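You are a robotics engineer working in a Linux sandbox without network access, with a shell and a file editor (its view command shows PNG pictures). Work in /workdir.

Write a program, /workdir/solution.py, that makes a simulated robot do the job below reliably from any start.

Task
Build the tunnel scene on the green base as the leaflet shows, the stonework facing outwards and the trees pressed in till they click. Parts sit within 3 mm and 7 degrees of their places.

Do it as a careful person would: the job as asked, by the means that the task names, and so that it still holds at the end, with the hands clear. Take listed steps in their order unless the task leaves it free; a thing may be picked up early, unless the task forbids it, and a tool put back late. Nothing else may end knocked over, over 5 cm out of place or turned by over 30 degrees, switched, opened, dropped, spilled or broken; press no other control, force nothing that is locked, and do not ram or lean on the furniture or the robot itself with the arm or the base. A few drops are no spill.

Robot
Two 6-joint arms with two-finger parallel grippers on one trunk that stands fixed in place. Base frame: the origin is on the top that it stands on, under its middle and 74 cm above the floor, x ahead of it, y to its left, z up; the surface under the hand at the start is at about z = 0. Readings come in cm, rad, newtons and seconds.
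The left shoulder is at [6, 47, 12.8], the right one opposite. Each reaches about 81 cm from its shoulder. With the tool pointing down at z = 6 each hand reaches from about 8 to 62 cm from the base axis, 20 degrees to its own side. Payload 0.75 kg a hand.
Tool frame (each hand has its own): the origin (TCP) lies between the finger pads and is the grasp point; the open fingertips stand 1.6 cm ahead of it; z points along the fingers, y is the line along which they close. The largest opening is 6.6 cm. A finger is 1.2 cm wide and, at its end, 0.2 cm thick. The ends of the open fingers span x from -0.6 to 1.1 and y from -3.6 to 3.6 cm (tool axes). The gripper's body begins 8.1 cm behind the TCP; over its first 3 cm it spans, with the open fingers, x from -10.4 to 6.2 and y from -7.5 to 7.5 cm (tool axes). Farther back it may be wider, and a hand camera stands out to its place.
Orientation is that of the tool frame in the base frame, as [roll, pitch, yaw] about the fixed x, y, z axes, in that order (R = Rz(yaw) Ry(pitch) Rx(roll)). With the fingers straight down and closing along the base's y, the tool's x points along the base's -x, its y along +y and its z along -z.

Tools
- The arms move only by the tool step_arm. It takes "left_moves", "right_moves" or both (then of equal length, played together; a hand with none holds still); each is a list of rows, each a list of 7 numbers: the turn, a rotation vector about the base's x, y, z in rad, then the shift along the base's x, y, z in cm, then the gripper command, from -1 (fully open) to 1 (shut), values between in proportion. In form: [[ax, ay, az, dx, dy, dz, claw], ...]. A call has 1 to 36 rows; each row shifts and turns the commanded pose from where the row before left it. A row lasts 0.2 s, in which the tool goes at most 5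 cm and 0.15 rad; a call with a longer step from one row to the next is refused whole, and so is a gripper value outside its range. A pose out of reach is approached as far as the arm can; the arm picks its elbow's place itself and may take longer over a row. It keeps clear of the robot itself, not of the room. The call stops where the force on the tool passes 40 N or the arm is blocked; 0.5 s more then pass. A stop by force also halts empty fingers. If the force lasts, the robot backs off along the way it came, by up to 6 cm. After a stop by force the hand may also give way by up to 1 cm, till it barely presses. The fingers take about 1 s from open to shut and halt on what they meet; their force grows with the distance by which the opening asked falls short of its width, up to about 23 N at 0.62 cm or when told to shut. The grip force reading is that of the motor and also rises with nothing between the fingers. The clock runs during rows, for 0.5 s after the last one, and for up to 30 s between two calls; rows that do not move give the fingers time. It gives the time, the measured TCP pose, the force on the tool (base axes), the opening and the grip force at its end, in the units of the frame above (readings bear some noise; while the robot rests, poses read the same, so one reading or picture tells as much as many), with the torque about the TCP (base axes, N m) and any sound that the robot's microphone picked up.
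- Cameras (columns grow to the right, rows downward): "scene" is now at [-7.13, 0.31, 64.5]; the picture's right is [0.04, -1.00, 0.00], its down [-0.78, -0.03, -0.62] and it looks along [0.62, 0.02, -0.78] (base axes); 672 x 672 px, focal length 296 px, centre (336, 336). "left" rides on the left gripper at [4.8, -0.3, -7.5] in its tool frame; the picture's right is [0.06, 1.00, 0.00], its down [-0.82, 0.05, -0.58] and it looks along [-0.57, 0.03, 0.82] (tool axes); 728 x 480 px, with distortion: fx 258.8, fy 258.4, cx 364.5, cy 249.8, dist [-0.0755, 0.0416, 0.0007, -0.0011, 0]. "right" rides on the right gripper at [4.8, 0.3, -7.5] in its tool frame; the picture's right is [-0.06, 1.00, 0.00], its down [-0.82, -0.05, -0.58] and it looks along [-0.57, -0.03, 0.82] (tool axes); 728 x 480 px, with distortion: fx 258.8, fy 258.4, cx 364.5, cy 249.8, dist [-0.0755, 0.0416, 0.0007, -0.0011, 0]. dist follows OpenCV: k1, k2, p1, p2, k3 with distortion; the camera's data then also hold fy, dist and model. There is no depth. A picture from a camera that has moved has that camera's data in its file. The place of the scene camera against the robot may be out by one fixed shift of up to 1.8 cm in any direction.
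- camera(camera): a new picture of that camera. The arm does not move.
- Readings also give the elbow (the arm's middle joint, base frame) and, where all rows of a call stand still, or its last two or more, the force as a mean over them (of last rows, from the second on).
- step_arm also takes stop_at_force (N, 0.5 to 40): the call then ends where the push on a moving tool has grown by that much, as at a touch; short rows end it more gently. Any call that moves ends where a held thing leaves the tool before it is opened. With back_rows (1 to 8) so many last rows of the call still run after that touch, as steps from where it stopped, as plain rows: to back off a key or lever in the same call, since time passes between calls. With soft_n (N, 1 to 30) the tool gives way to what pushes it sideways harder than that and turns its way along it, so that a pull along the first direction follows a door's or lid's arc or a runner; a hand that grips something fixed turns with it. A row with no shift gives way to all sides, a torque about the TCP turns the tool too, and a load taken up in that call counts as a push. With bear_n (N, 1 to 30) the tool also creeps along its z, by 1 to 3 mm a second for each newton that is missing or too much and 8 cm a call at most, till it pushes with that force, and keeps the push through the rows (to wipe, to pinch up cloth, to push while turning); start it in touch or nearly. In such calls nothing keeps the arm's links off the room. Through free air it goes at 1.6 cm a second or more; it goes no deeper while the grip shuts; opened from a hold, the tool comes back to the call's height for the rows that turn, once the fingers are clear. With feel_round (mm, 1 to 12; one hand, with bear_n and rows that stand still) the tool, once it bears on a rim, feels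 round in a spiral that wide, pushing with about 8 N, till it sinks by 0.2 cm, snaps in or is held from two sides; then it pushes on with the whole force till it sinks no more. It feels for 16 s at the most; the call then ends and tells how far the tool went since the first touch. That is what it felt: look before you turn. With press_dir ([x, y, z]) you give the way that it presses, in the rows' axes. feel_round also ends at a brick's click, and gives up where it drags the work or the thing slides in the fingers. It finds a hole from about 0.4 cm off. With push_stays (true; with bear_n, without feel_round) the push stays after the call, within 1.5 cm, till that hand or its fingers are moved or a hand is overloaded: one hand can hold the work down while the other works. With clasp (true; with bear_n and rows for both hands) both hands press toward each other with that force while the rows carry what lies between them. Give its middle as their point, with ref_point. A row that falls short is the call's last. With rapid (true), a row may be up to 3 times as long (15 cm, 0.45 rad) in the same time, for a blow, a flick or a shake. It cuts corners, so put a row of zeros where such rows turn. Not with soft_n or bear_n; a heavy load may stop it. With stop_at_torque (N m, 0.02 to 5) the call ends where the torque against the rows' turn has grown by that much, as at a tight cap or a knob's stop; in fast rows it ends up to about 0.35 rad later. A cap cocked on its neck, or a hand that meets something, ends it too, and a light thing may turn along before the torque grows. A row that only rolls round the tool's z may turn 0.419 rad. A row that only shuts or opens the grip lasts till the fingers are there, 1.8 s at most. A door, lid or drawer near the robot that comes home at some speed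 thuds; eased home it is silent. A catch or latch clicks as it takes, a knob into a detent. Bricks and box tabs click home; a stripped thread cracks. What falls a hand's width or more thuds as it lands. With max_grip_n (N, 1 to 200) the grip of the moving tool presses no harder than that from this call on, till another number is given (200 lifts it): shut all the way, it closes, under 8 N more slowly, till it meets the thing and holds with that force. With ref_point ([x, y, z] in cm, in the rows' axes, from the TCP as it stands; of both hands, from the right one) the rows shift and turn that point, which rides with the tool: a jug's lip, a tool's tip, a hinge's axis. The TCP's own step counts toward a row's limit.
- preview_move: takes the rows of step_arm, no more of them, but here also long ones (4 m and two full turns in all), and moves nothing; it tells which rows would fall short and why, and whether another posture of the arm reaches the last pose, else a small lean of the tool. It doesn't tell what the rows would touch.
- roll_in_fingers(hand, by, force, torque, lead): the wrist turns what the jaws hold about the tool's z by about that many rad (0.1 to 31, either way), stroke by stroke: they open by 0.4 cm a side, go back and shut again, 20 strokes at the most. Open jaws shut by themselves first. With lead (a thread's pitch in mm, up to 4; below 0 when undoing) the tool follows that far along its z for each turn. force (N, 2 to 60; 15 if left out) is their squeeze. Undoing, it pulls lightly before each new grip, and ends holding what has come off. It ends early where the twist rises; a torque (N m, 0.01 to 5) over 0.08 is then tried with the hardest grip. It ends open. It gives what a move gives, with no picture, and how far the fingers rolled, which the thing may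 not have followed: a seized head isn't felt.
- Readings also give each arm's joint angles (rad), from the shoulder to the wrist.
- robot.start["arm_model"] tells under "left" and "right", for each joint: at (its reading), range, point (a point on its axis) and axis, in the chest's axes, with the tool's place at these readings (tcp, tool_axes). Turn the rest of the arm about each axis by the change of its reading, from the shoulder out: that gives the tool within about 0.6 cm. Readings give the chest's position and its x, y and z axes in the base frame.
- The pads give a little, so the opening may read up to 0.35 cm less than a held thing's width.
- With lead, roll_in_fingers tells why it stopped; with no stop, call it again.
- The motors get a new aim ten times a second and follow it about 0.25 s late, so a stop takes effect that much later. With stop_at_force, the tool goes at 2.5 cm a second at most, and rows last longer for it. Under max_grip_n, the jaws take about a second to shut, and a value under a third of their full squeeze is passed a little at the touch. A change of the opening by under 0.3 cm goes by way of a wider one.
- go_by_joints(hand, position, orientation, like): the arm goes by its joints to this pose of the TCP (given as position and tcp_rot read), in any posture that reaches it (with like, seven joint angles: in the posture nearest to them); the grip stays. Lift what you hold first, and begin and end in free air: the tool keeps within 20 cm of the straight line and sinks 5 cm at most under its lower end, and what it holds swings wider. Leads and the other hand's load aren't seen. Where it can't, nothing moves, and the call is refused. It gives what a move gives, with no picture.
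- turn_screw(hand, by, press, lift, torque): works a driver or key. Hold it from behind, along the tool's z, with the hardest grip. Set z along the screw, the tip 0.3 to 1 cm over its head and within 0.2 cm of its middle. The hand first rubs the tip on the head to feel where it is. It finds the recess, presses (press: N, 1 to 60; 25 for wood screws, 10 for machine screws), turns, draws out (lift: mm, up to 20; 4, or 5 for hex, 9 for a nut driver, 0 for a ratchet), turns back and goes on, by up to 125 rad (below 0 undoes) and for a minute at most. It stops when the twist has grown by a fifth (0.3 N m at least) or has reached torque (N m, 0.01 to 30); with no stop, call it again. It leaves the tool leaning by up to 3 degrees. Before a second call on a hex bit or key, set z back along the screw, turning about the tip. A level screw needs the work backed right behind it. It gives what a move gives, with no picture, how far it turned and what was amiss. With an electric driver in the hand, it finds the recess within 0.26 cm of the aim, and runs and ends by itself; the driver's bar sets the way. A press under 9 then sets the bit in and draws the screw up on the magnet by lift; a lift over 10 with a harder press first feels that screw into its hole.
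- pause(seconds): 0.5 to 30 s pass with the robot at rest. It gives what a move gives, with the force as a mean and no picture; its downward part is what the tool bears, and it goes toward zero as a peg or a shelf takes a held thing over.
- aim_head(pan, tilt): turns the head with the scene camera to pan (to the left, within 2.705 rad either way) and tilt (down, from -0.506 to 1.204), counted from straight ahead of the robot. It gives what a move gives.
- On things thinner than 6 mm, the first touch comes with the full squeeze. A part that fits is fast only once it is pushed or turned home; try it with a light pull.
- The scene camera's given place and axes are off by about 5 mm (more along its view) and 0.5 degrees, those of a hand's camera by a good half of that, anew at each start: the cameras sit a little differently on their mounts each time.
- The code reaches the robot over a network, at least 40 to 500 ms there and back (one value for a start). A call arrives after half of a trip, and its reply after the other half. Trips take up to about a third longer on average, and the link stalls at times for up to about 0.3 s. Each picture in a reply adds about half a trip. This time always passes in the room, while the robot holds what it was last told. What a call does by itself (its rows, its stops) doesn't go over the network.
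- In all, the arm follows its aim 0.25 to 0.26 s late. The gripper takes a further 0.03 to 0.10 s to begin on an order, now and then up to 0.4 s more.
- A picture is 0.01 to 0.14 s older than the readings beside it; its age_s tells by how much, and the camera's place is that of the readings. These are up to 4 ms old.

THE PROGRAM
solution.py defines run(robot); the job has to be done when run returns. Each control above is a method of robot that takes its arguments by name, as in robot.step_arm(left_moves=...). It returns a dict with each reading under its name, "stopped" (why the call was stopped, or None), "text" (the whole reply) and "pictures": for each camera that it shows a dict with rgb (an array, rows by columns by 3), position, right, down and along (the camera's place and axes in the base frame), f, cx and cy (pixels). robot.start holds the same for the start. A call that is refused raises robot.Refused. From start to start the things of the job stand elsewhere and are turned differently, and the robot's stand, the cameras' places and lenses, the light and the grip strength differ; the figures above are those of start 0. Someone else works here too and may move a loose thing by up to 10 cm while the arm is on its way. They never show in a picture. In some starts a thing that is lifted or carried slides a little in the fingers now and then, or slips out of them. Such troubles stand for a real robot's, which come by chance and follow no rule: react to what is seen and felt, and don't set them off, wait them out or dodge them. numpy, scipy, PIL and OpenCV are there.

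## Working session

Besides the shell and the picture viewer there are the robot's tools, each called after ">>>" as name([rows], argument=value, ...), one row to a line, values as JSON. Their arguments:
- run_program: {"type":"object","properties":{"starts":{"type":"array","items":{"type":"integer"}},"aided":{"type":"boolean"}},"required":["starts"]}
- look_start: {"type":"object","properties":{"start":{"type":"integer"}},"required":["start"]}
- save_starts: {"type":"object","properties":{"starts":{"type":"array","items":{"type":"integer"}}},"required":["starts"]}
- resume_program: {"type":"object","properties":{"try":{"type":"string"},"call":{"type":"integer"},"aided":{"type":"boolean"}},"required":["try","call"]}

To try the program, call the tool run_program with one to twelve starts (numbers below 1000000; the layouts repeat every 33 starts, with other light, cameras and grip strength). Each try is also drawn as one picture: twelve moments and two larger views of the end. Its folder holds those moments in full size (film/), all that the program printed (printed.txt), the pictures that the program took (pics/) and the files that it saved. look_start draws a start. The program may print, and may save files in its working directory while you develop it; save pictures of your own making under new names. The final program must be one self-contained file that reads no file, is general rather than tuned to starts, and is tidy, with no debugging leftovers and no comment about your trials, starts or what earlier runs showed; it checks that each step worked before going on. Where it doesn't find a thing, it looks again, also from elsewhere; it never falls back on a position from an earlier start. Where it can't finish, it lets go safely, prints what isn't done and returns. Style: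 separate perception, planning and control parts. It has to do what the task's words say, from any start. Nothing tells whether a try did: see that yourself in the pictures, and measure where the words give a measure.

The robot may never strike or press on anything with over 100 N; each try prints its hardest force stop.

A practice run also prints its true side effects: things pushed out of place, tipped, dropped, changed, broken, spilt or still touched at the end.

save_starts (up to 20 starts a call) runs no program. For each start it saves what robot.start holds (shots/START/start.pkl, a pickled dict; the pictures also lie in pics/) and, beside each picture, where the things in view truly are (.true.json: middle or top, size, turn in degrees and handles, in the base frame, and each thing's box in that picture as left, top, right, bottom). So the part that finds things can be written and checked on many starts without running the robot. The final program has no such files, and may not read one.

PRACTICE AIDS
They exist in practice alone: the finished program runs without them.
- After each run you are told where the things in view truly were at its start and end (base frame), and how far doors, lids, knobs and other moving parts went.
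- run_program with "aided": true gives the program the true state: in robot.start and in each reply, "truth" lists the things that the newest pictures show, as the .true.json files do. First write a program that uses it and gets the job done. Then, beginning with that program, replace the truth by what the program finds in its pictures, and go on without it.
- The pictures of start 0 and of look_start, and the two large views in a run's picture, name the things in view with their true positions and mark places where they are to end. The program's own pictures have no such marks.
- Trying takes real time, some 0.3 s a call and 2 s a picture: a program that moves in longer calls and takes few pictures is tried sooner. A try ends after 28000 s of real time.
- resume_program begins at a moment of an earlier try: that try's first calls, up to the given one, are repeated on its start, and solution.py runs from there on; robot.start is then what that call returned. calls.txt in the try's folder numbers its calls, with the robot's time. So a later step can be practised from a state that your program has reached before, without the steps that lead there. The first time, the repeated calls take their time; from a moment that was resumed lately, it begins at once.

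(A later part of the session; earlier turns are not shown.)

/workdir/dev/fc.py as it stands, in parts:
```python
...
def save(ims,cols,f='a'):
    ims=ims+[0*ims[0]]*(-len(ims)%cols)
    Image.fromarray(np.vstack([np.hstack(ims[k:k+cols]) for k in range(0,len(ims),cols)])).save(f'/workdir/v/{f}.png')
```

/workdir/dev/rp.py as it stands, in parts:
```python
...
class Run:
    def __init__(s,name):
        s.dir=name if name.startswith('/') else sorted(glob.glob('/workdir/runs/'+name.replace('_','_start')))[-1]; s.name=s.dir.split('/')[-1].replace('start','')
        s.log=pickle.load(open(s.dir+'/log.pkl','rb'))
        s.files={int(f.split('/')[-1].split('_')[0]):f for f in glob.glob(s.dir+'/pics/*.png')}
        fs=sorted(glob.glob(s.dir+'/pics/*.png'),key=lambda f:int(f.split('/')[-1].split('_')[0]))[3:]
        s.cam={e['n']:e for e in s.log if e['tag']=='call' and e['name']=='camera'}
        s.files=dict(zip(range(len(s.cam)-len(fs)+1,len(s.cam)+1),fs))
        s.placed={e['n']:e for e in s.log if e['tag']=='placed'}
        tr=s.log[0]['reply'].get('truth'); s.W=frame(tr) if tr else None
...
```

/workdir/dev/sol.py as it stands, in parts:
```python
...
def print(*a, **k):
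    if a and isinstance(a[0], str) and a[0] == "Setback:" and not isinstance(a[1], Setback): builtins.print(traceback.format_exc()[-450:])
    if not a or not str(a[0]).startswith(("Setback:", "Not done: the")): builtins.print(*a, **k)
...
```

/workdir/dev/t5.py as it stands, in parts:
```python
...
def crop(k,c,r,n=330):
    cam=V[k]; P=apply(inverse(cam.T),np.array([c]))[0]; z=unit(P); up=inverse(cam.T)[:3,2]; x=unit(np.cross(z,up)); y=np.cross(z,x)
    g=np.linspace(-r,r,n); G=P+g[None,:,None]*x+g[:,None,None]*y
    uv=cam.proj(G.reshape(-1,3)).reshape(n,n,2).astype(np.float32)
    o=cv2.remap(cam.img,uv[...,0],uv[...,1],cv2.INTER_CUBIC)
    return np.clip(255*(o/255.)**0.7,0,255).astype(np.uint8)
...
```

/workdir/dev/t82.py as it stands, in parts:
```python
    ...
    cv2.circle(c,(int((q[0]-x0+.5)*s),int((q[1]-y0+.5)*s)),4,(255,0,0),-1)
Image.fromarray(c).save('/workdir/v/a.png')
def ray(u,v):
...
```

>>> run_program(starts=[1011,1012,1013,1014,1015,1016,1017,1018,1019,1020,1021,1022], aided=false)

```text
start 1011: the program ran to its end; ended at 1651 s after 823 calls; force stops 0; side effects: none; picture: runs/032_start1011/film.png
truly, at the start (base frame, cm): scenic base middle [29.1, -0.5, 2.2], turned -90.0 degrees; double track middle [13.2, -0.5, 2.3], turned -90.0 degrees; painted portal middle [38.0, 24.0, 5.3], turned -90.0 degrees; painted left-hand wall middle [28.0, 28.0, 3.8], turned -90.0 degrees; painted right-hand wall middle [28.0, 20.0, 3.8], turned -90.0 degrees; grassy slope middle [5.3, -14.5, 3.5], turned -41.0 degrees; double track middle [13.2, -24.5, 2.3], turned -90.0 degrees; painted portal middle [33.0, 24.0, 5.3], turned -90.0 degrees; painted left-hand wall middle [23.0, 28.0, 3.8], turned -90.0 degrees; painted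 right-hand wall middle [23.0, 20.0, 3.8], turned -90.0 degrees; grassy slope middle [33.1, -31.4, 4.6], turned 6.0 degrees; hollow hill middle [26.1, -22.2, 5.9], turned -95.0 degrees; lineside hut middle [39.9, -35.0, 1.9], turned -57.0 degrees; model tree middle [43.7, 28.7, 3.5], turned 76.0 degrees; model tree middle [6.7, 26.3, 3.5], turned -123.0 degrees; model tree middle [9.3, 31.2, 3.5], turned -16.0 degrees
truly, at the end (base frame, cm): scenic base middle [29.0, -0.4, 2.2], turned -90.0 degrees; double track middle [29.0, 7.0, 3.5], turned -90.0 degrees; painted portal middle [29.0, 3.0, 6.3], turned -180.0 degrees; painted left-hand wall middle [21.4, -3.9, 4.8], turned 0.0 degrees; painted right-hand wall middle [36.6, -3.8, 4.8], turned 0.0 degrees; grassy slope middle [36.7, -0.4, 6.1], turned 90.0 degrees; double track middle [29.1, -7.9, 3.5], turned -90.0 degrees; painted portal middle [29.1, -3.8, 6.3], turned 0.0 degrees; painted left-hand wall middle [36.7, 3.0, 4.8], turned 180.0 degrees; painted right-hand wall middle [21.5, 3.0, 4.8], turned -180.0 degrees; grassy slope middle [21.4, -0.5, 6.1], turned -90.0 degrees; hollow hill middle [29.1, -0.4, 7.3], turned -90.0 degrees; lineside hut middle [22.9, -11.0, 4.4], turned -90.0 degrees; model tree middle [36.9, -12.4, 6.0], turned 134.0 degrees; model tree middle [36.5, 11.1, 6.0], turned -81.0 degrees; model tree middle [22.0, 10.0, 6.0], turned 3.0 degrees

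start 1012: the program ran to its end; ended at 1599 s after 841 calls; force stops 0; side effects: none; picture: runs/032_start1012/film.png
truly, at the start (base frame, cm): scenic base middle [29.1, 4.5, 2.2], turned -90.0 degrees; double track middle [13.2, 4.5, 2.3], turned -90.0 degrees; painted portal middle [38.0, 29.0, 5.3], turned -90.0 degrees; painted left-hand wall middle [28.0, 33.0, 3.8], turned -90.0 degrees; painted right-hand wall middle [28.0, 25.0, 3.8], turned -90.0 degrees; grassy slope middle [30.2, -15.2, 4.6], turned 167.0 degrees; double track middle [13.2, -19.5, 2.3], turned -90.0 degrees; painted portal middle [33.0, 29.0, 5.3], turned -90.0 degrees; painted left-hand wall middle [23.0, 33.0, 3.8], turned -90.0 degrees; painted right-hand wall middle [23.0, 25.0, 3.8], turned -90.0 degrees; grassy slope middle [27.8, -26.6, 4.6], turned -8.0 degrees; hollow hill middle [3.8, -17.8, 4.8], turned -123.0 degrees; lineside hut middle [21.0, -22.5, 2.5], turned -21.0 degrees; model tree middle [6.6, 28.0, 3.5], turned -10.0 degrees; model tree middle [17.9, 38.8, 3.5], turned -165.0 degrees; model tree middle [18.4, 44.2, 3.5], turned 91.0 degrees
truly, at the end (base frame, cm): scenic base middle [29.1, 4.5, 2.2], turned -90.0 degrees; double track middle [29.0, 12.0, 3.5], turned -90.0 degrees; painted portal middle [29.0, 7.9, 6.3], turned -180.0 degrees; painted left-hand wall middle [21.5, 1.1, 4.8], turned 0.0 degrees; painted right-hand wall middle [21.4, 7.9, 4.8], turned -180.0 degrees; grassy slope middle [36.8, 4.5, 6.1], turned 89.0 degrees; double track middle [29.1, -2.9, 3.5], turned -90.0 degrees; painted portal middle [29.1, 1.1, 6.3], turned 0.0 degrees; painted left-hand wall middle [36.6, 8.0, 4.8], turned 180.0 degrees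; painted right-hand wall middle [36.7, 1.2, 4.8], turned 0.0 degrees; grassy slope middle [21.4, 4.6, 6.1], turned -90.0 degrees; hollow hill middle [29.1, 4.5, 7.3], turned -90.0 degrees; lineside hut middle [22.8, -6.0, 4.4], turned -90.0 degrees; model tree middle [36.9, -7.5, 6.0], turned -6.0 degrees; model tree middle [36.5, 16.0, 6.0], turned 162.0 degrees; model tree middle [22.0, 15.0, 6.0], turned 138.0 degrees
Setback: the hill has slipped in the fingers

start 1013: the program ran to its end; ended at 1753 s after 854 calls; force stops 0; side effects: none; picture: runs/032_start1013/film.png
truly, at the start (base frame, cm): scenic base middle [34.1, -0.5, 2.2], turned -90.0 degrees; double track middle [18.2, -0.5, 2.3], turned -90.0 degrees; painted portal middle [43.0, 24.0, 5.3], turned -90.0 degrees; painted left-hand wall middle [33.0, 28.0, 3.8], turned -90.0 degrees; painted right-hand wall middle [33.0, 20.0, 3.8], turned -90.0 degrees; grassy slope middle [28.5, -27.0, 4.6], turned -104.0 degrees; double track middle [18.2, -24.5, 2.3], turned -90.0 degrees; painted portal middle [38.0, 24.0, 5.3], turned -90.0 degrees; painted left-hand wall middle [28.0, 28.0, 3.8], turned -90.0 degrees; painted right-hand wall middle [28.0, 20.0, 3.8], turned -90.0 degrees; grassy slope middle [31.5, -37.5, 3.5], turned 2.0 degrees; hollow hill middle [39.0, -21.5, 5.9], turned -90.0 degrees; lineside hut middle [41.7, -31.0, 2.5], turned 100.0 degrees; model tree middle [10.8, 2.3, 3.5], turned 81.0 degrees; model tree middle [33.8, 36.5, 3.5], turned 131.0 degrees; model tree middle [19.8, 35.5, 3.5], turned 78.0 degrees
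truly, at the end (base frame, cm): scenic base middle [34.0, -0.5, 2.2], turned -90.0 degrees; double track middle [34.1, 6.9, 3.5], turned -90.0 degrees; painted portal middle [34.1, 2.9, 6.3], turned 179.0 degrees; painted left-hand wall middle [26.4, -3.9, 4.8], turned 0.0 degrees; painted right-hand wall middle [26.4, 2.9, 4.8], turned 180.0 degrees; grassy slope middle [41.7, -0.6, 6.1], turned 90.0 degrees; double track middle [33.9, -8.0, 3.5], turned -90.0 degrees; painted portal middle [34.0, -3.9, 6.3], turned 0.0 degrees; painted left-hand wall middle [41.6, 2.9, 4.8], turned 180.0 degrees; painted right-hand wall middle [41.6, -4.0, 4.8], turned -1.0 degrees; grassy slope middle [26.3, -0.5, 6.1], turned -89.0 degrees; hollow hill middle [34.0, -0.6, 7.3], turned -90.0 degrees; lineside hut middle [27.7, -11.0, 4.4], turned -90.0 degrees; model tree middle [41.7, -12.6, 6.0], turned 62.0 degrees; model tree middle [27.1, 10.0, 6.0], turned 90.0 degrees; model tree middle [41.6, 10.9, 6.0], turned 83.0 degrees

start 1014: the program ran to its end; ended at 1566 s after 840 calls; force stops 0; side effects: none; picture: runs/032_start1014/film.png
truly, at the start (base frame, cm): scenic base middle [39.1, 9.5, 2.2], turned -90.0 degrees; double track middle [23.2, 9.5, 2.3], turned -90.0 degrees; painted portal middle [48.0, 34.0, 5.3], turned -90.0 degrees; painted left-hand wall middle [38.0, 38.0, 3.8], turned -90.0 degrees; painted right-hand wall middle [38.0, 30.0, 3.8], turned -90.0 degrees; grassy slope middle [44.2, -20.1, 4.6], turned 98.0 degrees; double track middle [23.2, -14.5, 2.3], turned -90.0 degrees; painted portal middle [43.0, 34.0, 5.3], turned -90.0 degrees; painted left-hand wall middle [33.0, 38.0, 3.8], turned -90.0 degrees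; painted right-hand wall middle [33.0, 30.0, 3.8], turned -90.0 degrees; grassy slope middle [36.7, -28.4, 3.5], turned -154.0 degrees; hollow hill middle [44.0, -11.5, 5.9], turned -90.0 degrees; lineside hut middle [32.7, -18.6, 2.5], turned -145.0 degrees; model tree middle [20.9, 26.6, 2.4], turned -126.0 degrees; model tree middle [37.2, 45.8, 3.5], turned 175.0 degrees; model tree middle [14.6, 16.9, 3.5], turned -20.0 degrees
truly, at the end (base frame, cm): scenic base middle [39.1, 9.5, 2.2], turned -90.0 degrees; double track middle [39.1, 16.9, 3.5], turned -90.0 degrees; painted portal middle [39.1, 12.9, 6.3], turned 180.0 degrees; painted left-hand wall middle [46.7, 12.9, 4.8], turned -180.0 degrees; painted right-hand wall middle [46.6, 6.1, 4.8], turned 0.0 degrees; grassy slope middle [31.4, 9.5, 6.1], turned -90.0 degrees; double track middle [39.1, 2.1, 3.5], turned -90.0 degrees; painted portal middle [39.1, 6.1, 6.3], turned 0.0 degrees; painted left-hand wall middle [31.5, 6.1, 4.8], turned -1.0 degrees; painted right-hand wall middle [31.5, 13.0, 4.8], turned 180.0 degrees; grassy slope middle [46.8, 9.5, 6.1], turned 90.0 degrees; hollow hill middle [39.1, 9.5, 7.3], turned -90.0 degrees; lineside hut middle [32.9, -1.0, 4.4], turned -90.0 degrees; model tree middle [32.1, 20.0, 6.0], turned -177.0 degrees; model tree middle [46.6, 21.0, 6.0], turned 147.0 degrees; model tree middle [46.9, -2.5, 6.0], turned -56.0 degrees
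Setback: the hill is not where it should be
Setback: the right hand is held up

start 1015: the program ran to its end; ended at 1854 s after 914 calls; force stops 0; side effects: none; picture: runs/032_start1015/film.png
truly, at the start (base frame, cm): scenic base middle [34.1, -0.5, 2.2], turned -90.0 degrees; double track middle [18.2, -0.5, 2.3], turned -90.0 degrees; painted portal middle [43.0, 24.0, 5.3], turned -90.0 degrees; painted left-hand wall middle [33.0, 28.0, 3.8], turned -90.0 degrees; painted right-hand wall middle [33.0, 20.0, 3.8], turned -90.0 degrees; grassy slope middle [38.7, -27.8, 4.6], turned 12.0 degrees; double track middle [18.2, -24.5, 2.3], turned -90.0 degrees; painted portal middle [38.0, 24.0, 5.3], turned -90.0 degrees; painted left-hand wall middle [28.0, 28.0, 3.8], turned -90.0 degrees; painted right-hand wall middle [28.0, 20.0, 3.8], turned -90.0 degrees; grassy slope middle [23.9, -37.6, 3.5], turned -149.0 degrees; hollow hill middle [36.1, -38.9, 4.8], turned 104.0 degrees; lineside hut middle [25.5, -27.2, 2.5], turned 114.0 degrees; model tree middle [13.9, 36.5, 1.3], turned -88.0 degrees; model tree middle [14.4, 17.7, 1.7], turned -137.0 degrees; model tree middle [24.0, 51.8, 1.3], turned 151.0 degrees
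truly, at the end (base frame, cm): scenic base middle [34.1, -0.5, 2.2], turned -90.0 degrees; double track middle [34.0, 6.9, 3.5], turned -90.0 degrees; painted portal middle [34.0, -3.9, 6.3], turned 0.0 degrees; painted left-hand wall middle [26.5, -3.9, 4.8], turned 0.0 degrees; painted right-hand wall middle [26.5, 2.9, 4.8], turned -180.0 degrees; grassy slope middle [41.8, -0.5, 6.1], turned 91.0 degrees; double track middle [34.1, -7.9, 3.5], turned -90.0 degrees; painted portal middle [34.1, 2.9, 6.3], turned -180.0 degrees; painted left-hand wall middle [41.6, 3.0, 4.8], turned -180.0 degrees; painted right-hand wall middle [41.7, -3.8, 4.8], turned 0.0 degrees; grassy slope middle [26.4, -0.5, 6.1], turned -90.0 degrees; hollow hill middle [34.1, -0.5, 7.3], turned -90.0 degrees; lineside hut middle [27.9, -11.0, 4.4], turned -90.0 degrees; model tree middle [41.5, 11.0, 6.0], turned 133.0 degrees; model tree middle [41.9, -12.5, 6.0], turned -120.0 degrees; model tree middle [27.0, 10.0, 6.0], turned -14.0 degrees
Setback: the slope has shifted
Setback: the slope has met something on its way in

start 1016: the program ran to its end; ended at 1725 s after 838 calls; force stops 0; side effects: none; picture: runs/032_start1016/film.png
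truly, at the start (base frame, cm): scenic base middle [39.3, 4.5, 2.2], turned -91.0 degrees; double track middle [23.4, 4.7, 2.3], turned -91.0 degrees; painted portal middle [48.5, 28.9, 5.3], turned -91.0 degrees; painted left-hand wall middle [38.5, 33.0, 3.8], turned -91.0 degrees; painted right-hand wall middle [38.4, 25.1, 3.8], turned -91.0 degrees; grassy slope middle [36.7, -20.7, 4.6], turned -114.0 degrees; double track middle [23.1, -19.3, 2.3], turned -91.0 degrees; painted portal middle [43.5, 29.0, 5.3], turned -91.0 degrees; painted left-hand wall middle [33.5, 33.1, 3.8], turned -91.0 degrees; painted right-hand wall middle [33.4, 25.1, 3.8], turned -91.0 degrees; grassy slope middle [36.3, -31.1, 4.0], turned -115.0 degrees; hollow hill middle [48.7, -33.6, 4.8], turned -104.0 degrees; lineside hut middle [46.6, -23.6, 2.5], turned 75.0 degrees; model tree middle [24.0, 15.0, 2.4], turned 108.0 degrees; model tree middle [15.0, 8.1, 3.5], turned -74.0 degrees; model tree middle [30.4, 39.4, 3.5], turned -27.0 degrees
truly, at the end (base frame, cm): scenic base middle [39.3, 4.6, 2.2], turned -91.0 degrees; double track middle [39.3, 12.0, 3.5], turned -91.0 degrees; painted portal middle [39.3, 7.9, 6.3], turned 179.0 degrees; painted left-hand wall middle [46.9, 7.9, 4.8], turned 179.0 degrees; grassy slope middle [47.0, 4.5, 6.1], turned 90.0 degrees; double track middle [39.2, -2.9, 3.5], turned -91.0 degrees; painted portal middle [39.2, 1.1, 6.3], turned -1.0 degrees; painted left-hand wall middle [31.6, 1.2, 4.8], turned -1.0 degrees; painted right-hand wall middle [31.7, 8.1, 4.8], turned 179.0 degrees; grassy slope middle [31.6, 4.6, 6.1], turned -91.0 degrees; hollow hill middle [39.2, 4.5, 7.3], turned -91.0 degrees; lineside hut middle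 [33.0, -5.9, 4.4], turned -91.0 degrees; model tree middle [32.4, 15.1, 6.0], turned 107.0 degrees; model tree middle [46.9, -7.5, 6.0], turned -105.0 degrees; model tree middle [46.9, 16.0, 6.0], turned -47.0 degrees; yellow lead middle [36.9, 65.7, 0.2]
Setback: the portal has shifted
Setback: the slope is not where it should be

start 1017: the program ran to its end; ended at 2191 s after 904 calls; force stops 0; side effects: none; picture: runs/032_start1017/film.png
truly, at the start (base frame, cm): scenic base middle [39.1, -0.5, 2.2], turned -90.0 degrees; double track middle [23.2, -0.5, 2.3], turned -90.0 degrees; painted portal middle [48.0, 24.0, 5.3], turned -90.0 degrees; painted left-hand wall middle [38.0, 28.0, 3.8], turned -90.0 degrees; painted right-hand wall middle [38.0, 20.0, 3.8], turned -90.0 degrees; grassy slope middle [35.6, -39.2, 3.5], turned -152.0 degrees; double track middle [23.2, -24.5, 2.3], turned -90.0 degrees; painted portal middle [43.0, 24.0, 5.3], turned -90.0 degrees; painted left-hand wall middle [33.0, 28.0, 3.8], turned -90.0 degrees; painted right-hand wall middle [33.0, 20.0, 3.8], turned -90.0 degrees; grassy slope middle [31.4, -23.7, 4.6], turned -15.0 degrees; hollow hill middle [44.0, -21.5, 5.9], turned -90.0 degrees; lineside hut middle [25.5, -37.3, 1.4], turned 85.0 degrees; model tree middle [22.1, 39.1, 3.5], turned 156.0 degrees; model tree middle [14.3, 20.5, 3.5], turned -159.0 degrees; model tree middle [22.0, 13.8, 2.4], turned -97.0 degrees
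truly, at the end (base frame, cm): scenic base middle [39.0, -0.5, 2.2], turned -90.0 degrees; double track middle [39.0, 7.0, 3.5], turned -90.0 degrees; painted portal middle [39.0, 2.9, 6.3], turned -180.0 degrees; painted left-hand wall middle [31.5, -3.9, 4.8], turned 0.0 degrees; painted right-hand wall middle [31.4, 2.9, 4.8], turned -180.0 degrees; grassy slope middle [31.3, -0.5, 6.1], turned -90.0 degrees; double track middle [39.1, -7.9, 3.5], turned -90.0 degrees; painted portal middle [39.0, -3.9, 6.3], turned 0.0 degrees; painted left-hand wall middle [46.6, 3.0, 4.8], turned -179.0 degrees; grassy slope middle [46.7, -0.4, 6.1], turned 91.0 degrees; hollow hill middle [39.0, -0.4, 7.3], turned -89.0 degrees; lineside hut middle [32.9, -11.0, 4.4], turned -90.0 degrees; model tree middle [46.5, 11.1, 6.0], turned 135.0 degrees; model tree middle [46.9, -12.4, 6.0], turned 141.0 degrees; model tree middle [32.0, 10.0, 6.0], turned 106.0 degrees; red lead middle [32.1, 62.4, 0.2]

start 1018: the program ran to its end; ended at 1599 s after 818 calls; force stops 0; side effects: none; picture: runs/032_start1018/film.png
truly, at the start (base frame, cm): scenic base middle [34.1, 4.5, 2.2], turned -90.0 degrees; double track middle [18.2, 4.5, 2.3], turned -90.0 degrees; painted portal middle [43.0, 29.0, 5.3], turned -90.0 degrees; painted left-hand wall middle [33.0, 33.0, 3.8], turned -90.0 degrees; painted right-hand wall middle [33.0, 25.0, 3.8], turned -90.0 degrees; grassy slope middle [40.0, -33.6, 3.5], turned -95.0 degrees; double track middle [18.2, -19.5, 2.3], turned -90.0 degrees; painted portal middle [38.0, 29.0, 5.3], turned -90.0 degrees; painted left-hand wall middle [28.0, 33.0, 3.8], turned -90.0 degrees; painted right-hand wall middle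 [28.0, 25.0, 3.8], turned -90.0 degrees; grassy slope middle [11.3, -13.7, 3.5], turned -1.0 degrees; hollow hill middle [39.0, -16.5, 5.9], turned -90.0 degrees; lineside hut middle [47.5, -24.5, 1.4], turned -127.0 degrees; model tree middle [35.9, 40.2, 3.5], turned 147.0 degrees; model tree middle [24.9, 38.9, 3.5], turned 24.0 degrees; model tree middle [12.2, 13.3, 3.5], turned -58.0 degrees
truly, at the end (base frame, cm): scenic base middle [34.1, 4.5, 2.2], turned -90.0 degrees; double track middle [34.1, 12.0, 3.5], turned -90.0 degrees; painted portal middle [34.1, 7.9, 6.3], turned 180.0 degrees; painted right-hand wall middle [26.5, 7.9, 4.8], turned -180.0 degrees; grassy slope middle [26.4, 4.5, 6.1], turned -90.0 degrees; double track middle [34.1, -3.0, 3.5], turned 90.0 degrees; painted portal middle [34.1, 0.9, 6.3], turned 0.0 degrees; painted left-hand wall middle [26.5, 1.1, 4.8], turned 0.0 degrees; painted right-hand wall middle [41.6, 1.1, 4.8], turned 1.0 degrees; grassy slope middle [41.7, 4.5, 6.1], turned 90.0 degrees; hollow hill middle [34.1, 4.5, 7.3], turned -90.0 degrees; lineside hut middle [27.9, -6.0, 4.4], turned -90.0 degrees; model tree middle [27.1, 15.0, 6.0], turned 107.0 degrees; model tree middle [41.6, 16.0, 6.0], turned 9.0 degrees; model tree middle [41.9, -7.5, 6.0], turned -91.0 degrees; yellow lead middle [31.9, 65.7, 0.2]
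Setback: the portal has shifted
Setback: the hill has shifted

start 1019: the program ran to its end; ended at 3200 s after 1500 calls; force stops 1, the hardest at 40 N; side effects: none; picture: runs/032_start1019/film.png
truly, at the start (base frame, cm): scenic base middle [29.1, -0.5, 2.2], turned -90.0 degrees; double track middle [13.2, -0.5, 2.3], turned -90.0 degrees; painted portal middle [38.0, 24.0, 5.3], turned -90.0 degrees; painted left-hand wall middle [28.0, 28.0, 3.8], turned -90.0 degrees; painted right-hand wall middle [28.0, 20.0, 3.8], turned -90.0 degrees; grassy slope middle [20.7, -38.8, 3.5], turned -155.0 degrees; double track middle [13.2, -24.5, 2.3], turned -90.0 degrees; painted portal middle [33.0, 24.0, 5.3], turned -90.0 degrees; painted left-hand wall middle [23.0, 28.0, 3.8], turned -90.0 degrees; painted right-hand wall middle [23.0, 20.0, 3.8], turned -90.0 degrees; grassy slope middle [20.8, -21.8, 4.6], turned -79.0 degrees; hollow hill middle [40.4, -36.2, 5.3], turned 173.0 degrees; lineside hut middle [30.9, -25.3, 2.5], turned 51.0 degrees; model tree middle [8.4, 18.1, 3.5], turned 53.0 degrees; model tree middle [17.9, 36.3, 1.3], turned -40.0 degrees; model tree middle [6.6, 9.3, 3.5], turned 159.0 degrees
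truly, at the end (base frame, cm): scenic base middle [29.1, -0.5, 2.2], turned -90.0 degrees; double track middle [29.1, -7.9, 3.5], turned -90.0 degrees; painted portal middle [29.1, 3.0, 6.3], turned -180.0 degrees; painted left-hand wall middle [21.5, -3.8, 4.8], turned 0.0 degrees; painted right-hand wall middle [21.5, 3.0, 4.8], turned -180.0 degrees; grassy slope middle [21.4, -0.4, 6.1], turned -90.0 degrees; double track middle [29.1, 7.0, 3.5], turned 90.0 degrees; painted portal middle [29.1, -3.8, 6.3], turned 0.0 degrees; painted left-hand wall middle [36.7, 3.0, 4.8], turned 180.0 degrees; painted right-hand wall middle [36.7, -3.9, 4.8], turned 0.0 degrees; grassy slope middle [36.8, -0.5, 6.1], turned 90.0 degrees; hollow hill middle [29.1, -0.5, 7.3], turned -90.0 degrees; lineside hut middle [22.9, -11.0, 4.4], turned -90.0 degrees; model tree middle [36.6, 11.0, 6.0], turned 93.0 degrees; model tree middle [22.1, 10.0, 6.0], turned 122.0 degrees; model tree middle [36.9, -12.5, 6.0], turned 121.0 degrees
Setback: stopped in row 11 (right hand): the held thing left the tool; the commanded pose is now the measured one
Setback: no way is found to bring a slope to its seat
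Setback: no way is found to bring a slope to its seat
Setback: no way is found to bring a slope to its seat
Setback: no way is found to bring a slope to its seat
Setback: no way is found to bring a slope to its seat
Setback: no way is found to bring a slope to its seat
Setback: no way is found to bring a slope to its seat
Setback: no way is found to bring a slope to its seat
Setback: no way is found to bring a slope to its seat
Setback: no way is found to bring a slope to its seat
Setback: no way is found to bring a slope to its seat
Setback: stopped in row 9 (right hand): the force on the tool passed its limit at 40 N (the readings are from after the stop); the commanded pose is now the measured one
Setback: no way is found to bring a slope to its seat
Setback: no way is found to bring a slope to its seat

start 1020: the program ran to its end; ended at 1577 s after 715 calls; force stops 0; side effects: none; picture: runs/032_start1020/film.png
truly, at the start (base frame, cm): scenic base middle [29.1, -0.5, 2.2], turned -90.0 degrees; double track middle [13.2, -0.5, 2.3], turned -90.0 degrees; painted portal middle [38.0, 24.0, 5.3], turned -90.0 degrees; painted left-hand wall middle [28.0, 28.0, 3.8], turned -90.0 degrees; painted right-hand wall middle [28.0, 20.0, 3.8], turned -90.0 degrees; grassy slope middle [5.1, -26.7, 3.5], turned -154.0 degrees; double track middle [13.2, -24.5, 2.3], turned -90.0 degrees; painted portal middle [33.0, 24.0, 5.3], turned -90.0 degrees; painted left-hand wall middle [23.0, 28.0, 3.8], turned -90.0 degrees; painted right-hand wall middle [23.0, 20.0, 3.8], turned -90.0 degrees; grassy slope middle [35.0, -37.4, 3.5], turned -168.0 degrees; hollow hill middle [21.1, -38.7, 4.8], turned -94.0 degrees; lineside hut middle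 [28.9, -23.2, 2.5], turned 167.0 degrees; model tree middle [40.3, 35.2, 1.3], turned -17.0 degrees; model tree middle [17.1, 39.3, 3.5], turned -56.0 degrees; model tree middle [9.1, 13.9, 3.5], turned -85.0 degrees
truly, at the end (base frame, cm): scenic base middle [29.1, -0.5, 2.2], turned -90.0 degrees; double track middle [29.1, 6.9, 3.5], turned -90.0 degrees; painted portal middle [29.1, 2.9, 6.3], turned -180.0 degrees; painted left-hand wall middle [21.5, -3.9, 4.8], turned 0.0 degrees; painted right-hand wall middle [36.7, -3.9, 4.8], turned 0.0 degrees; grassy slope middle [21.4, -0.5, 6.1], turned -90.0 degrees; double track middle [29.1, -8.0, 3.5], turned -90.0 degrees; painted portal middle [29.1, -3.9, 6.3], turned 0.0 degrees; painted left-hand wall middle [36.7, 3.0, 4.8], turned -180.0 degrees; painted right-hand wall middle [21.5, 2.9, 4.8], turned -180.0 degrees; grassy slope middle [36.8, -0.5, 6.1], turned 90.0 degrees; hollow hill middle [29.1, -0.5, 7.3], turned -90.0 degrees; lineside hut middle [22.9, -11.0, 4.4], turned -90.0 degrees; model tree middle [22.1, 10.0, 6.0], turned -105.0 degrees; model tree middle [36.6, 11.0, 6.0], turned -99.0 degrees; model tree middle [36.9, -12.5, 6.0], turned -120.0 degrees

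start 1021: the program ran to its end; ended at 1970 s after 999 calls; force stops 0; side effects: none; picture: runs/032_start1021/film.png
truly, at the start (base frame, cm): scenic base middle [39.1, 4.5, 2.2], turned -90.0 degrees; double track middle [23.2, 4.5, 2.3], turned -90.0 degrees; painted portal middle [48.0, 29.0, 5.3], turned -90.0 degrees; painted left-hand wall middle [38.0, 33.0, 3.8], turned -90.0 degrees; painted right-hand wall middle [38.0, 25.0, 3.8], turned -90.0 degrees; grassy slope middle [15.1, -20.9, 3.5], turned -67.0 degrees; double track middle [23.2, -19.5, 2.3], turned -90.0 degrees; painted portal middle [43.0, 29.0, 5.3], turned -90.0 degrees; painted left-hand wall middle [33.0, 33.0, 3.8], turned -90.0 degrees; painted right-hand wall middle [33.0, 25.0, 3.8], turned -90.0 degrees; grassy slope middle [42.1, -33.4, 3.9], turned -176.0 degrees; hollow hill middle [41.9, -20.5, 5.9], turned 176.0 degrees; lineside hut middle [31.1, -32.6, 1.4], turned 20.0 degrees; model tree middle [56.2, 30.9, 3.5], turned 57.0 degrees; model tree middle [20.2, 42.2, 3.5], turned 155.0 degrees; model tree middle [15.0, 9.8, 3.5], turned 80.0 degrees
truly, at the end (base frame, cm): scenic base middle [39.1, 4.5, 2.2], turned -90.0 degrees; double track middle [39.1, 11.9, 3.5], turned -90.0 degrees; painted portal middle [39.0, 7.9, 6.3], turned 180.0 degrees; painted left-hand wall middle [46.7, 7.9, 4.8], turned 180.0 degrees; painted right-hand wall middle [31.5, 8.0, 4.8], turned 180.0 degrees; grassy slope middle [46.8, 4.5, 6.1], turned 90.0 degrees; double track middle [39.1, -2.9, 3.5], turned -90.0 degrees; painted portal middle [39.0, 1.1, 6.3], turned 0.0 degrees; painted left-hand wall middle [31.5, 1.1, 4.8], turned 0.0 degrees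; painted right-hand wall middle [46.6, 1.1, 4.8], turned 0.0 degrees; grassy slope middle [31.4, 4.5, 6.1], turned -90.0 degrees; hollow hill middle [39.1, 4.5, 7.3], turned -90.0 degrees; lineside hut middle [32.9, -6.0, 4.4], turned -90.0 degrees; model tree middle [32.1, 15.0, 6.0], turned -54.0 degrees; model tree middle [46.6, 16.0, 6.0], turned 126.0 degrees; model tree middle [46.9, -7.5, 6.0], turned 62.0 degrees
Setback: the right-hand wall has met something on its way in
Setback: the right-hand wall has met something on its way in
Setback: the right-hand wall has met something on its way in
Setback: the right-hand wall has met something on its way in
Setback: the right-hand wall has met something on its way in
Setback: the right-hand wall has met something on its way in
Setback: the portal has shifted

start 1022: the program ran to its end; ended at 1478 s after 773 calls; force stops 0; side effects: none; picture: runs/032_start1022/film.png
truly, at the start (base frame, cm): scenic base middle [34.1, -0.5, 2.2], turned -90.0 degrees; double track middle [18.2, -0.5, 2.3], turned -90.0 degrees; painted portal middle [43.0, 24.0, 5.3], turned -90.0 degrees; painted left-hand wall middle [33.0, 28.0, 3.8], turned -90.0 degrees; painted right-hand wall middle [33.0, 20.0, 3.8], turned -90.0 degrees; grassy slope middle [10.5, -2.9, 3.5], turned 94.0 degrees; double track middle [18.2, -24.5, 2.3], turned -90.0 degrees; painted portal middle [38.0, 24.0, 5.3], turned -90.0 degrees; painted left-hand wall middle [28.0, 28.0, 3.8], turned -90.0 degrees; painted right-hand wall middle [28.0, 20.0, 3.8], turned -90.0 degrees; grassy slope middle [32.9, -28.8, 4.6], turned 79.0 degrees; hollow hill middle [42.3, -39.4, 4.8], turned 27.0 degrees; lineside hut middle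 [31.8, -19.0, 2.5], turned 116.0 degrees; model tree middle [12.5, 20.2, 3.5], turned -103.0 degrees; model tree middle [17.3, 12.8, 2.4], turned 63.0 degrees; model tree middle [12.0, 30.9, 3.5], turned 74.0 degrees
truly, at the end (base frame, cm): scenic base middle [34.1, -0.5, 2.2], turned -90.0 degrees; double track middle [34.1, 6.9, 3.5], turned -90.0 degrees; painted portal middle [34.1, 2.9, 6.3], turned 180.0 degrees; painted left-hand wall middle [26.5, -3.9, 4.8], turned 0.0 degrees; painted right-hand wall middle [26.5, 2.9, 4.8], turned -180.0 degrees; grassy slope middle [26.4, -0.5, 6.1], turned -90.0 degrees; double track middle [34.1, -8.0, 3.5], turned -90.0 degrees; painted portal middle [34.1, -3.9, 6.3], turned 0.0 degrees; painted left-hand wall middle [41.7, 2.9, 4.8], turned 180.0 degrees; painted right-hand wall middle [41.6, -3.9, 4.8], turned 0.0 degrees; grassy slope middle [41.8, -0.5, 6.1], turned 90.0 degrees; hollow hill middle [34.1, -0.5, 7.3], turned -90.0 degrees; lineside hut middle [27.9, -11.0, 4.4], turned -90.0 degrees; model tree middle [41.9, -12.5, 6.0], turned -106.0 degrees; model tree middle [27.1, 10.0, 6.0], turned 75.0 degrees; model tree middle [41.6, 11.0, 6.0], turned 93.0 degrees
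Setback: the left-hand wall has met something on its way in
```

View /workdir/runs/032_start1018/film.png

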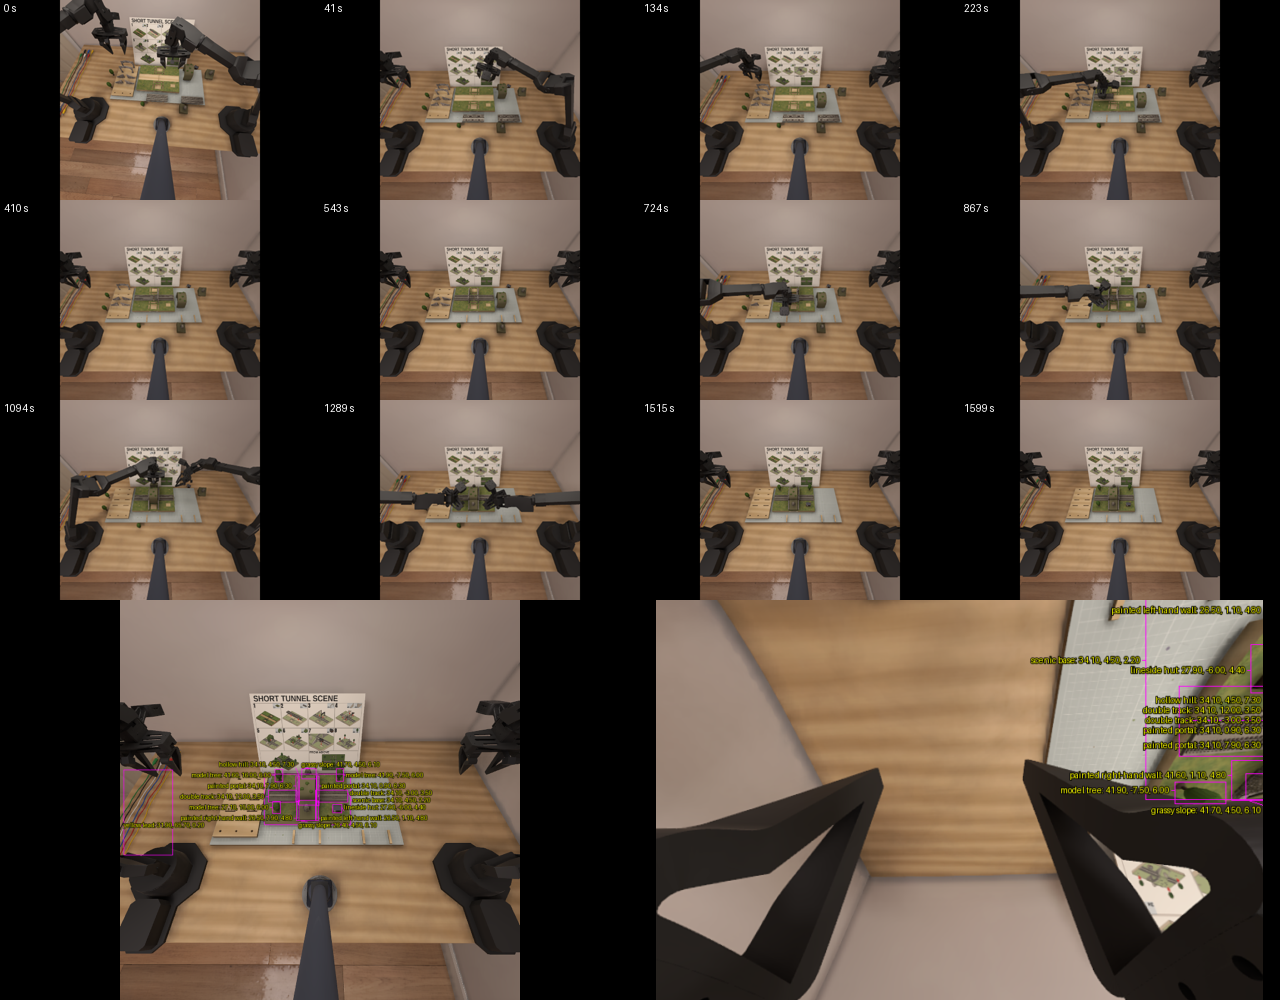

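```bash
cd /workdir; ls runs/032_start1018 runs/032_start1018/film; ls runs/032_start1018/pics | tail -8; tail -5 runs/032_start1018/calls.txt | cut -c1-250
```

```text
runs/032_start1018:
calls.txt
film
film.png
pics
printed.txt
solution.py

runs/032_start1018/film:
00_0s.png
01_41s.png
02_134s.png
03_223s.png
04_410s.png
05_543s.png
06_724s.png
07_867s.png
08_1094s.png
09_1289s.png
10_1515s.png
11_1599s.png
862_left.json
862_left.png
864_right.json
864_right.png
867_left.json
867_left.png
869_left.json
869_left.png
814 1588.8 s camera
815 1591.8 s step_arm
816 1592.0 s camera
817 1597.0 s step_arm
818 1598.4 s step_arm
```

```bash
cd /workdir; cat > dev/v4.py <<'EOF'
"""v4.py RUN_START...: the last left and right pictures, cropped round the middle"""
import sys,glob,numpy as np
from PIL import Image
rows=[]
for a in sys.argv[1:]:
    d='/workdir/runs/'+a.replace('_','_start'); fs=sorted(glob.glob(d+'/pics/*.png'),key=lambda f:int(f.split('/')[-1].split('_')[0]))
    print(a,[f.split('/')[-1] for f in fs[-6:]])
    row=[]
    for h in ('left','right'):
        im=Image.open([f for f in fs if h in f][-1]).convert('RGB').crop((184,100,544,360)).resize((720,520),Image.LANCZOS)
        row.append((255*(np.array(im)/255)**.7).astype(np.uint8))
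    rows.append(np.hstack(row))
Image.fromarray(np.vstack(rows)).save('/workdir/v/a.png')
EOF
python3 dev/v4.py 032_1016 032_1017 032_1018
```

```text
032_1016 ['871_left.png', '872_right.png', '882_left.png', '883_right.png', '885_left.png', '887_right.png']
032_1017 ['944_left.png', '945_right.png', '954_left.png', '955_right.png', '957_left.png', '959_right.png']
032_1018 ['859_left.png', '860_right.png', '862_left.png', '864_right.png', '867_left.png', '869_left.png']
```

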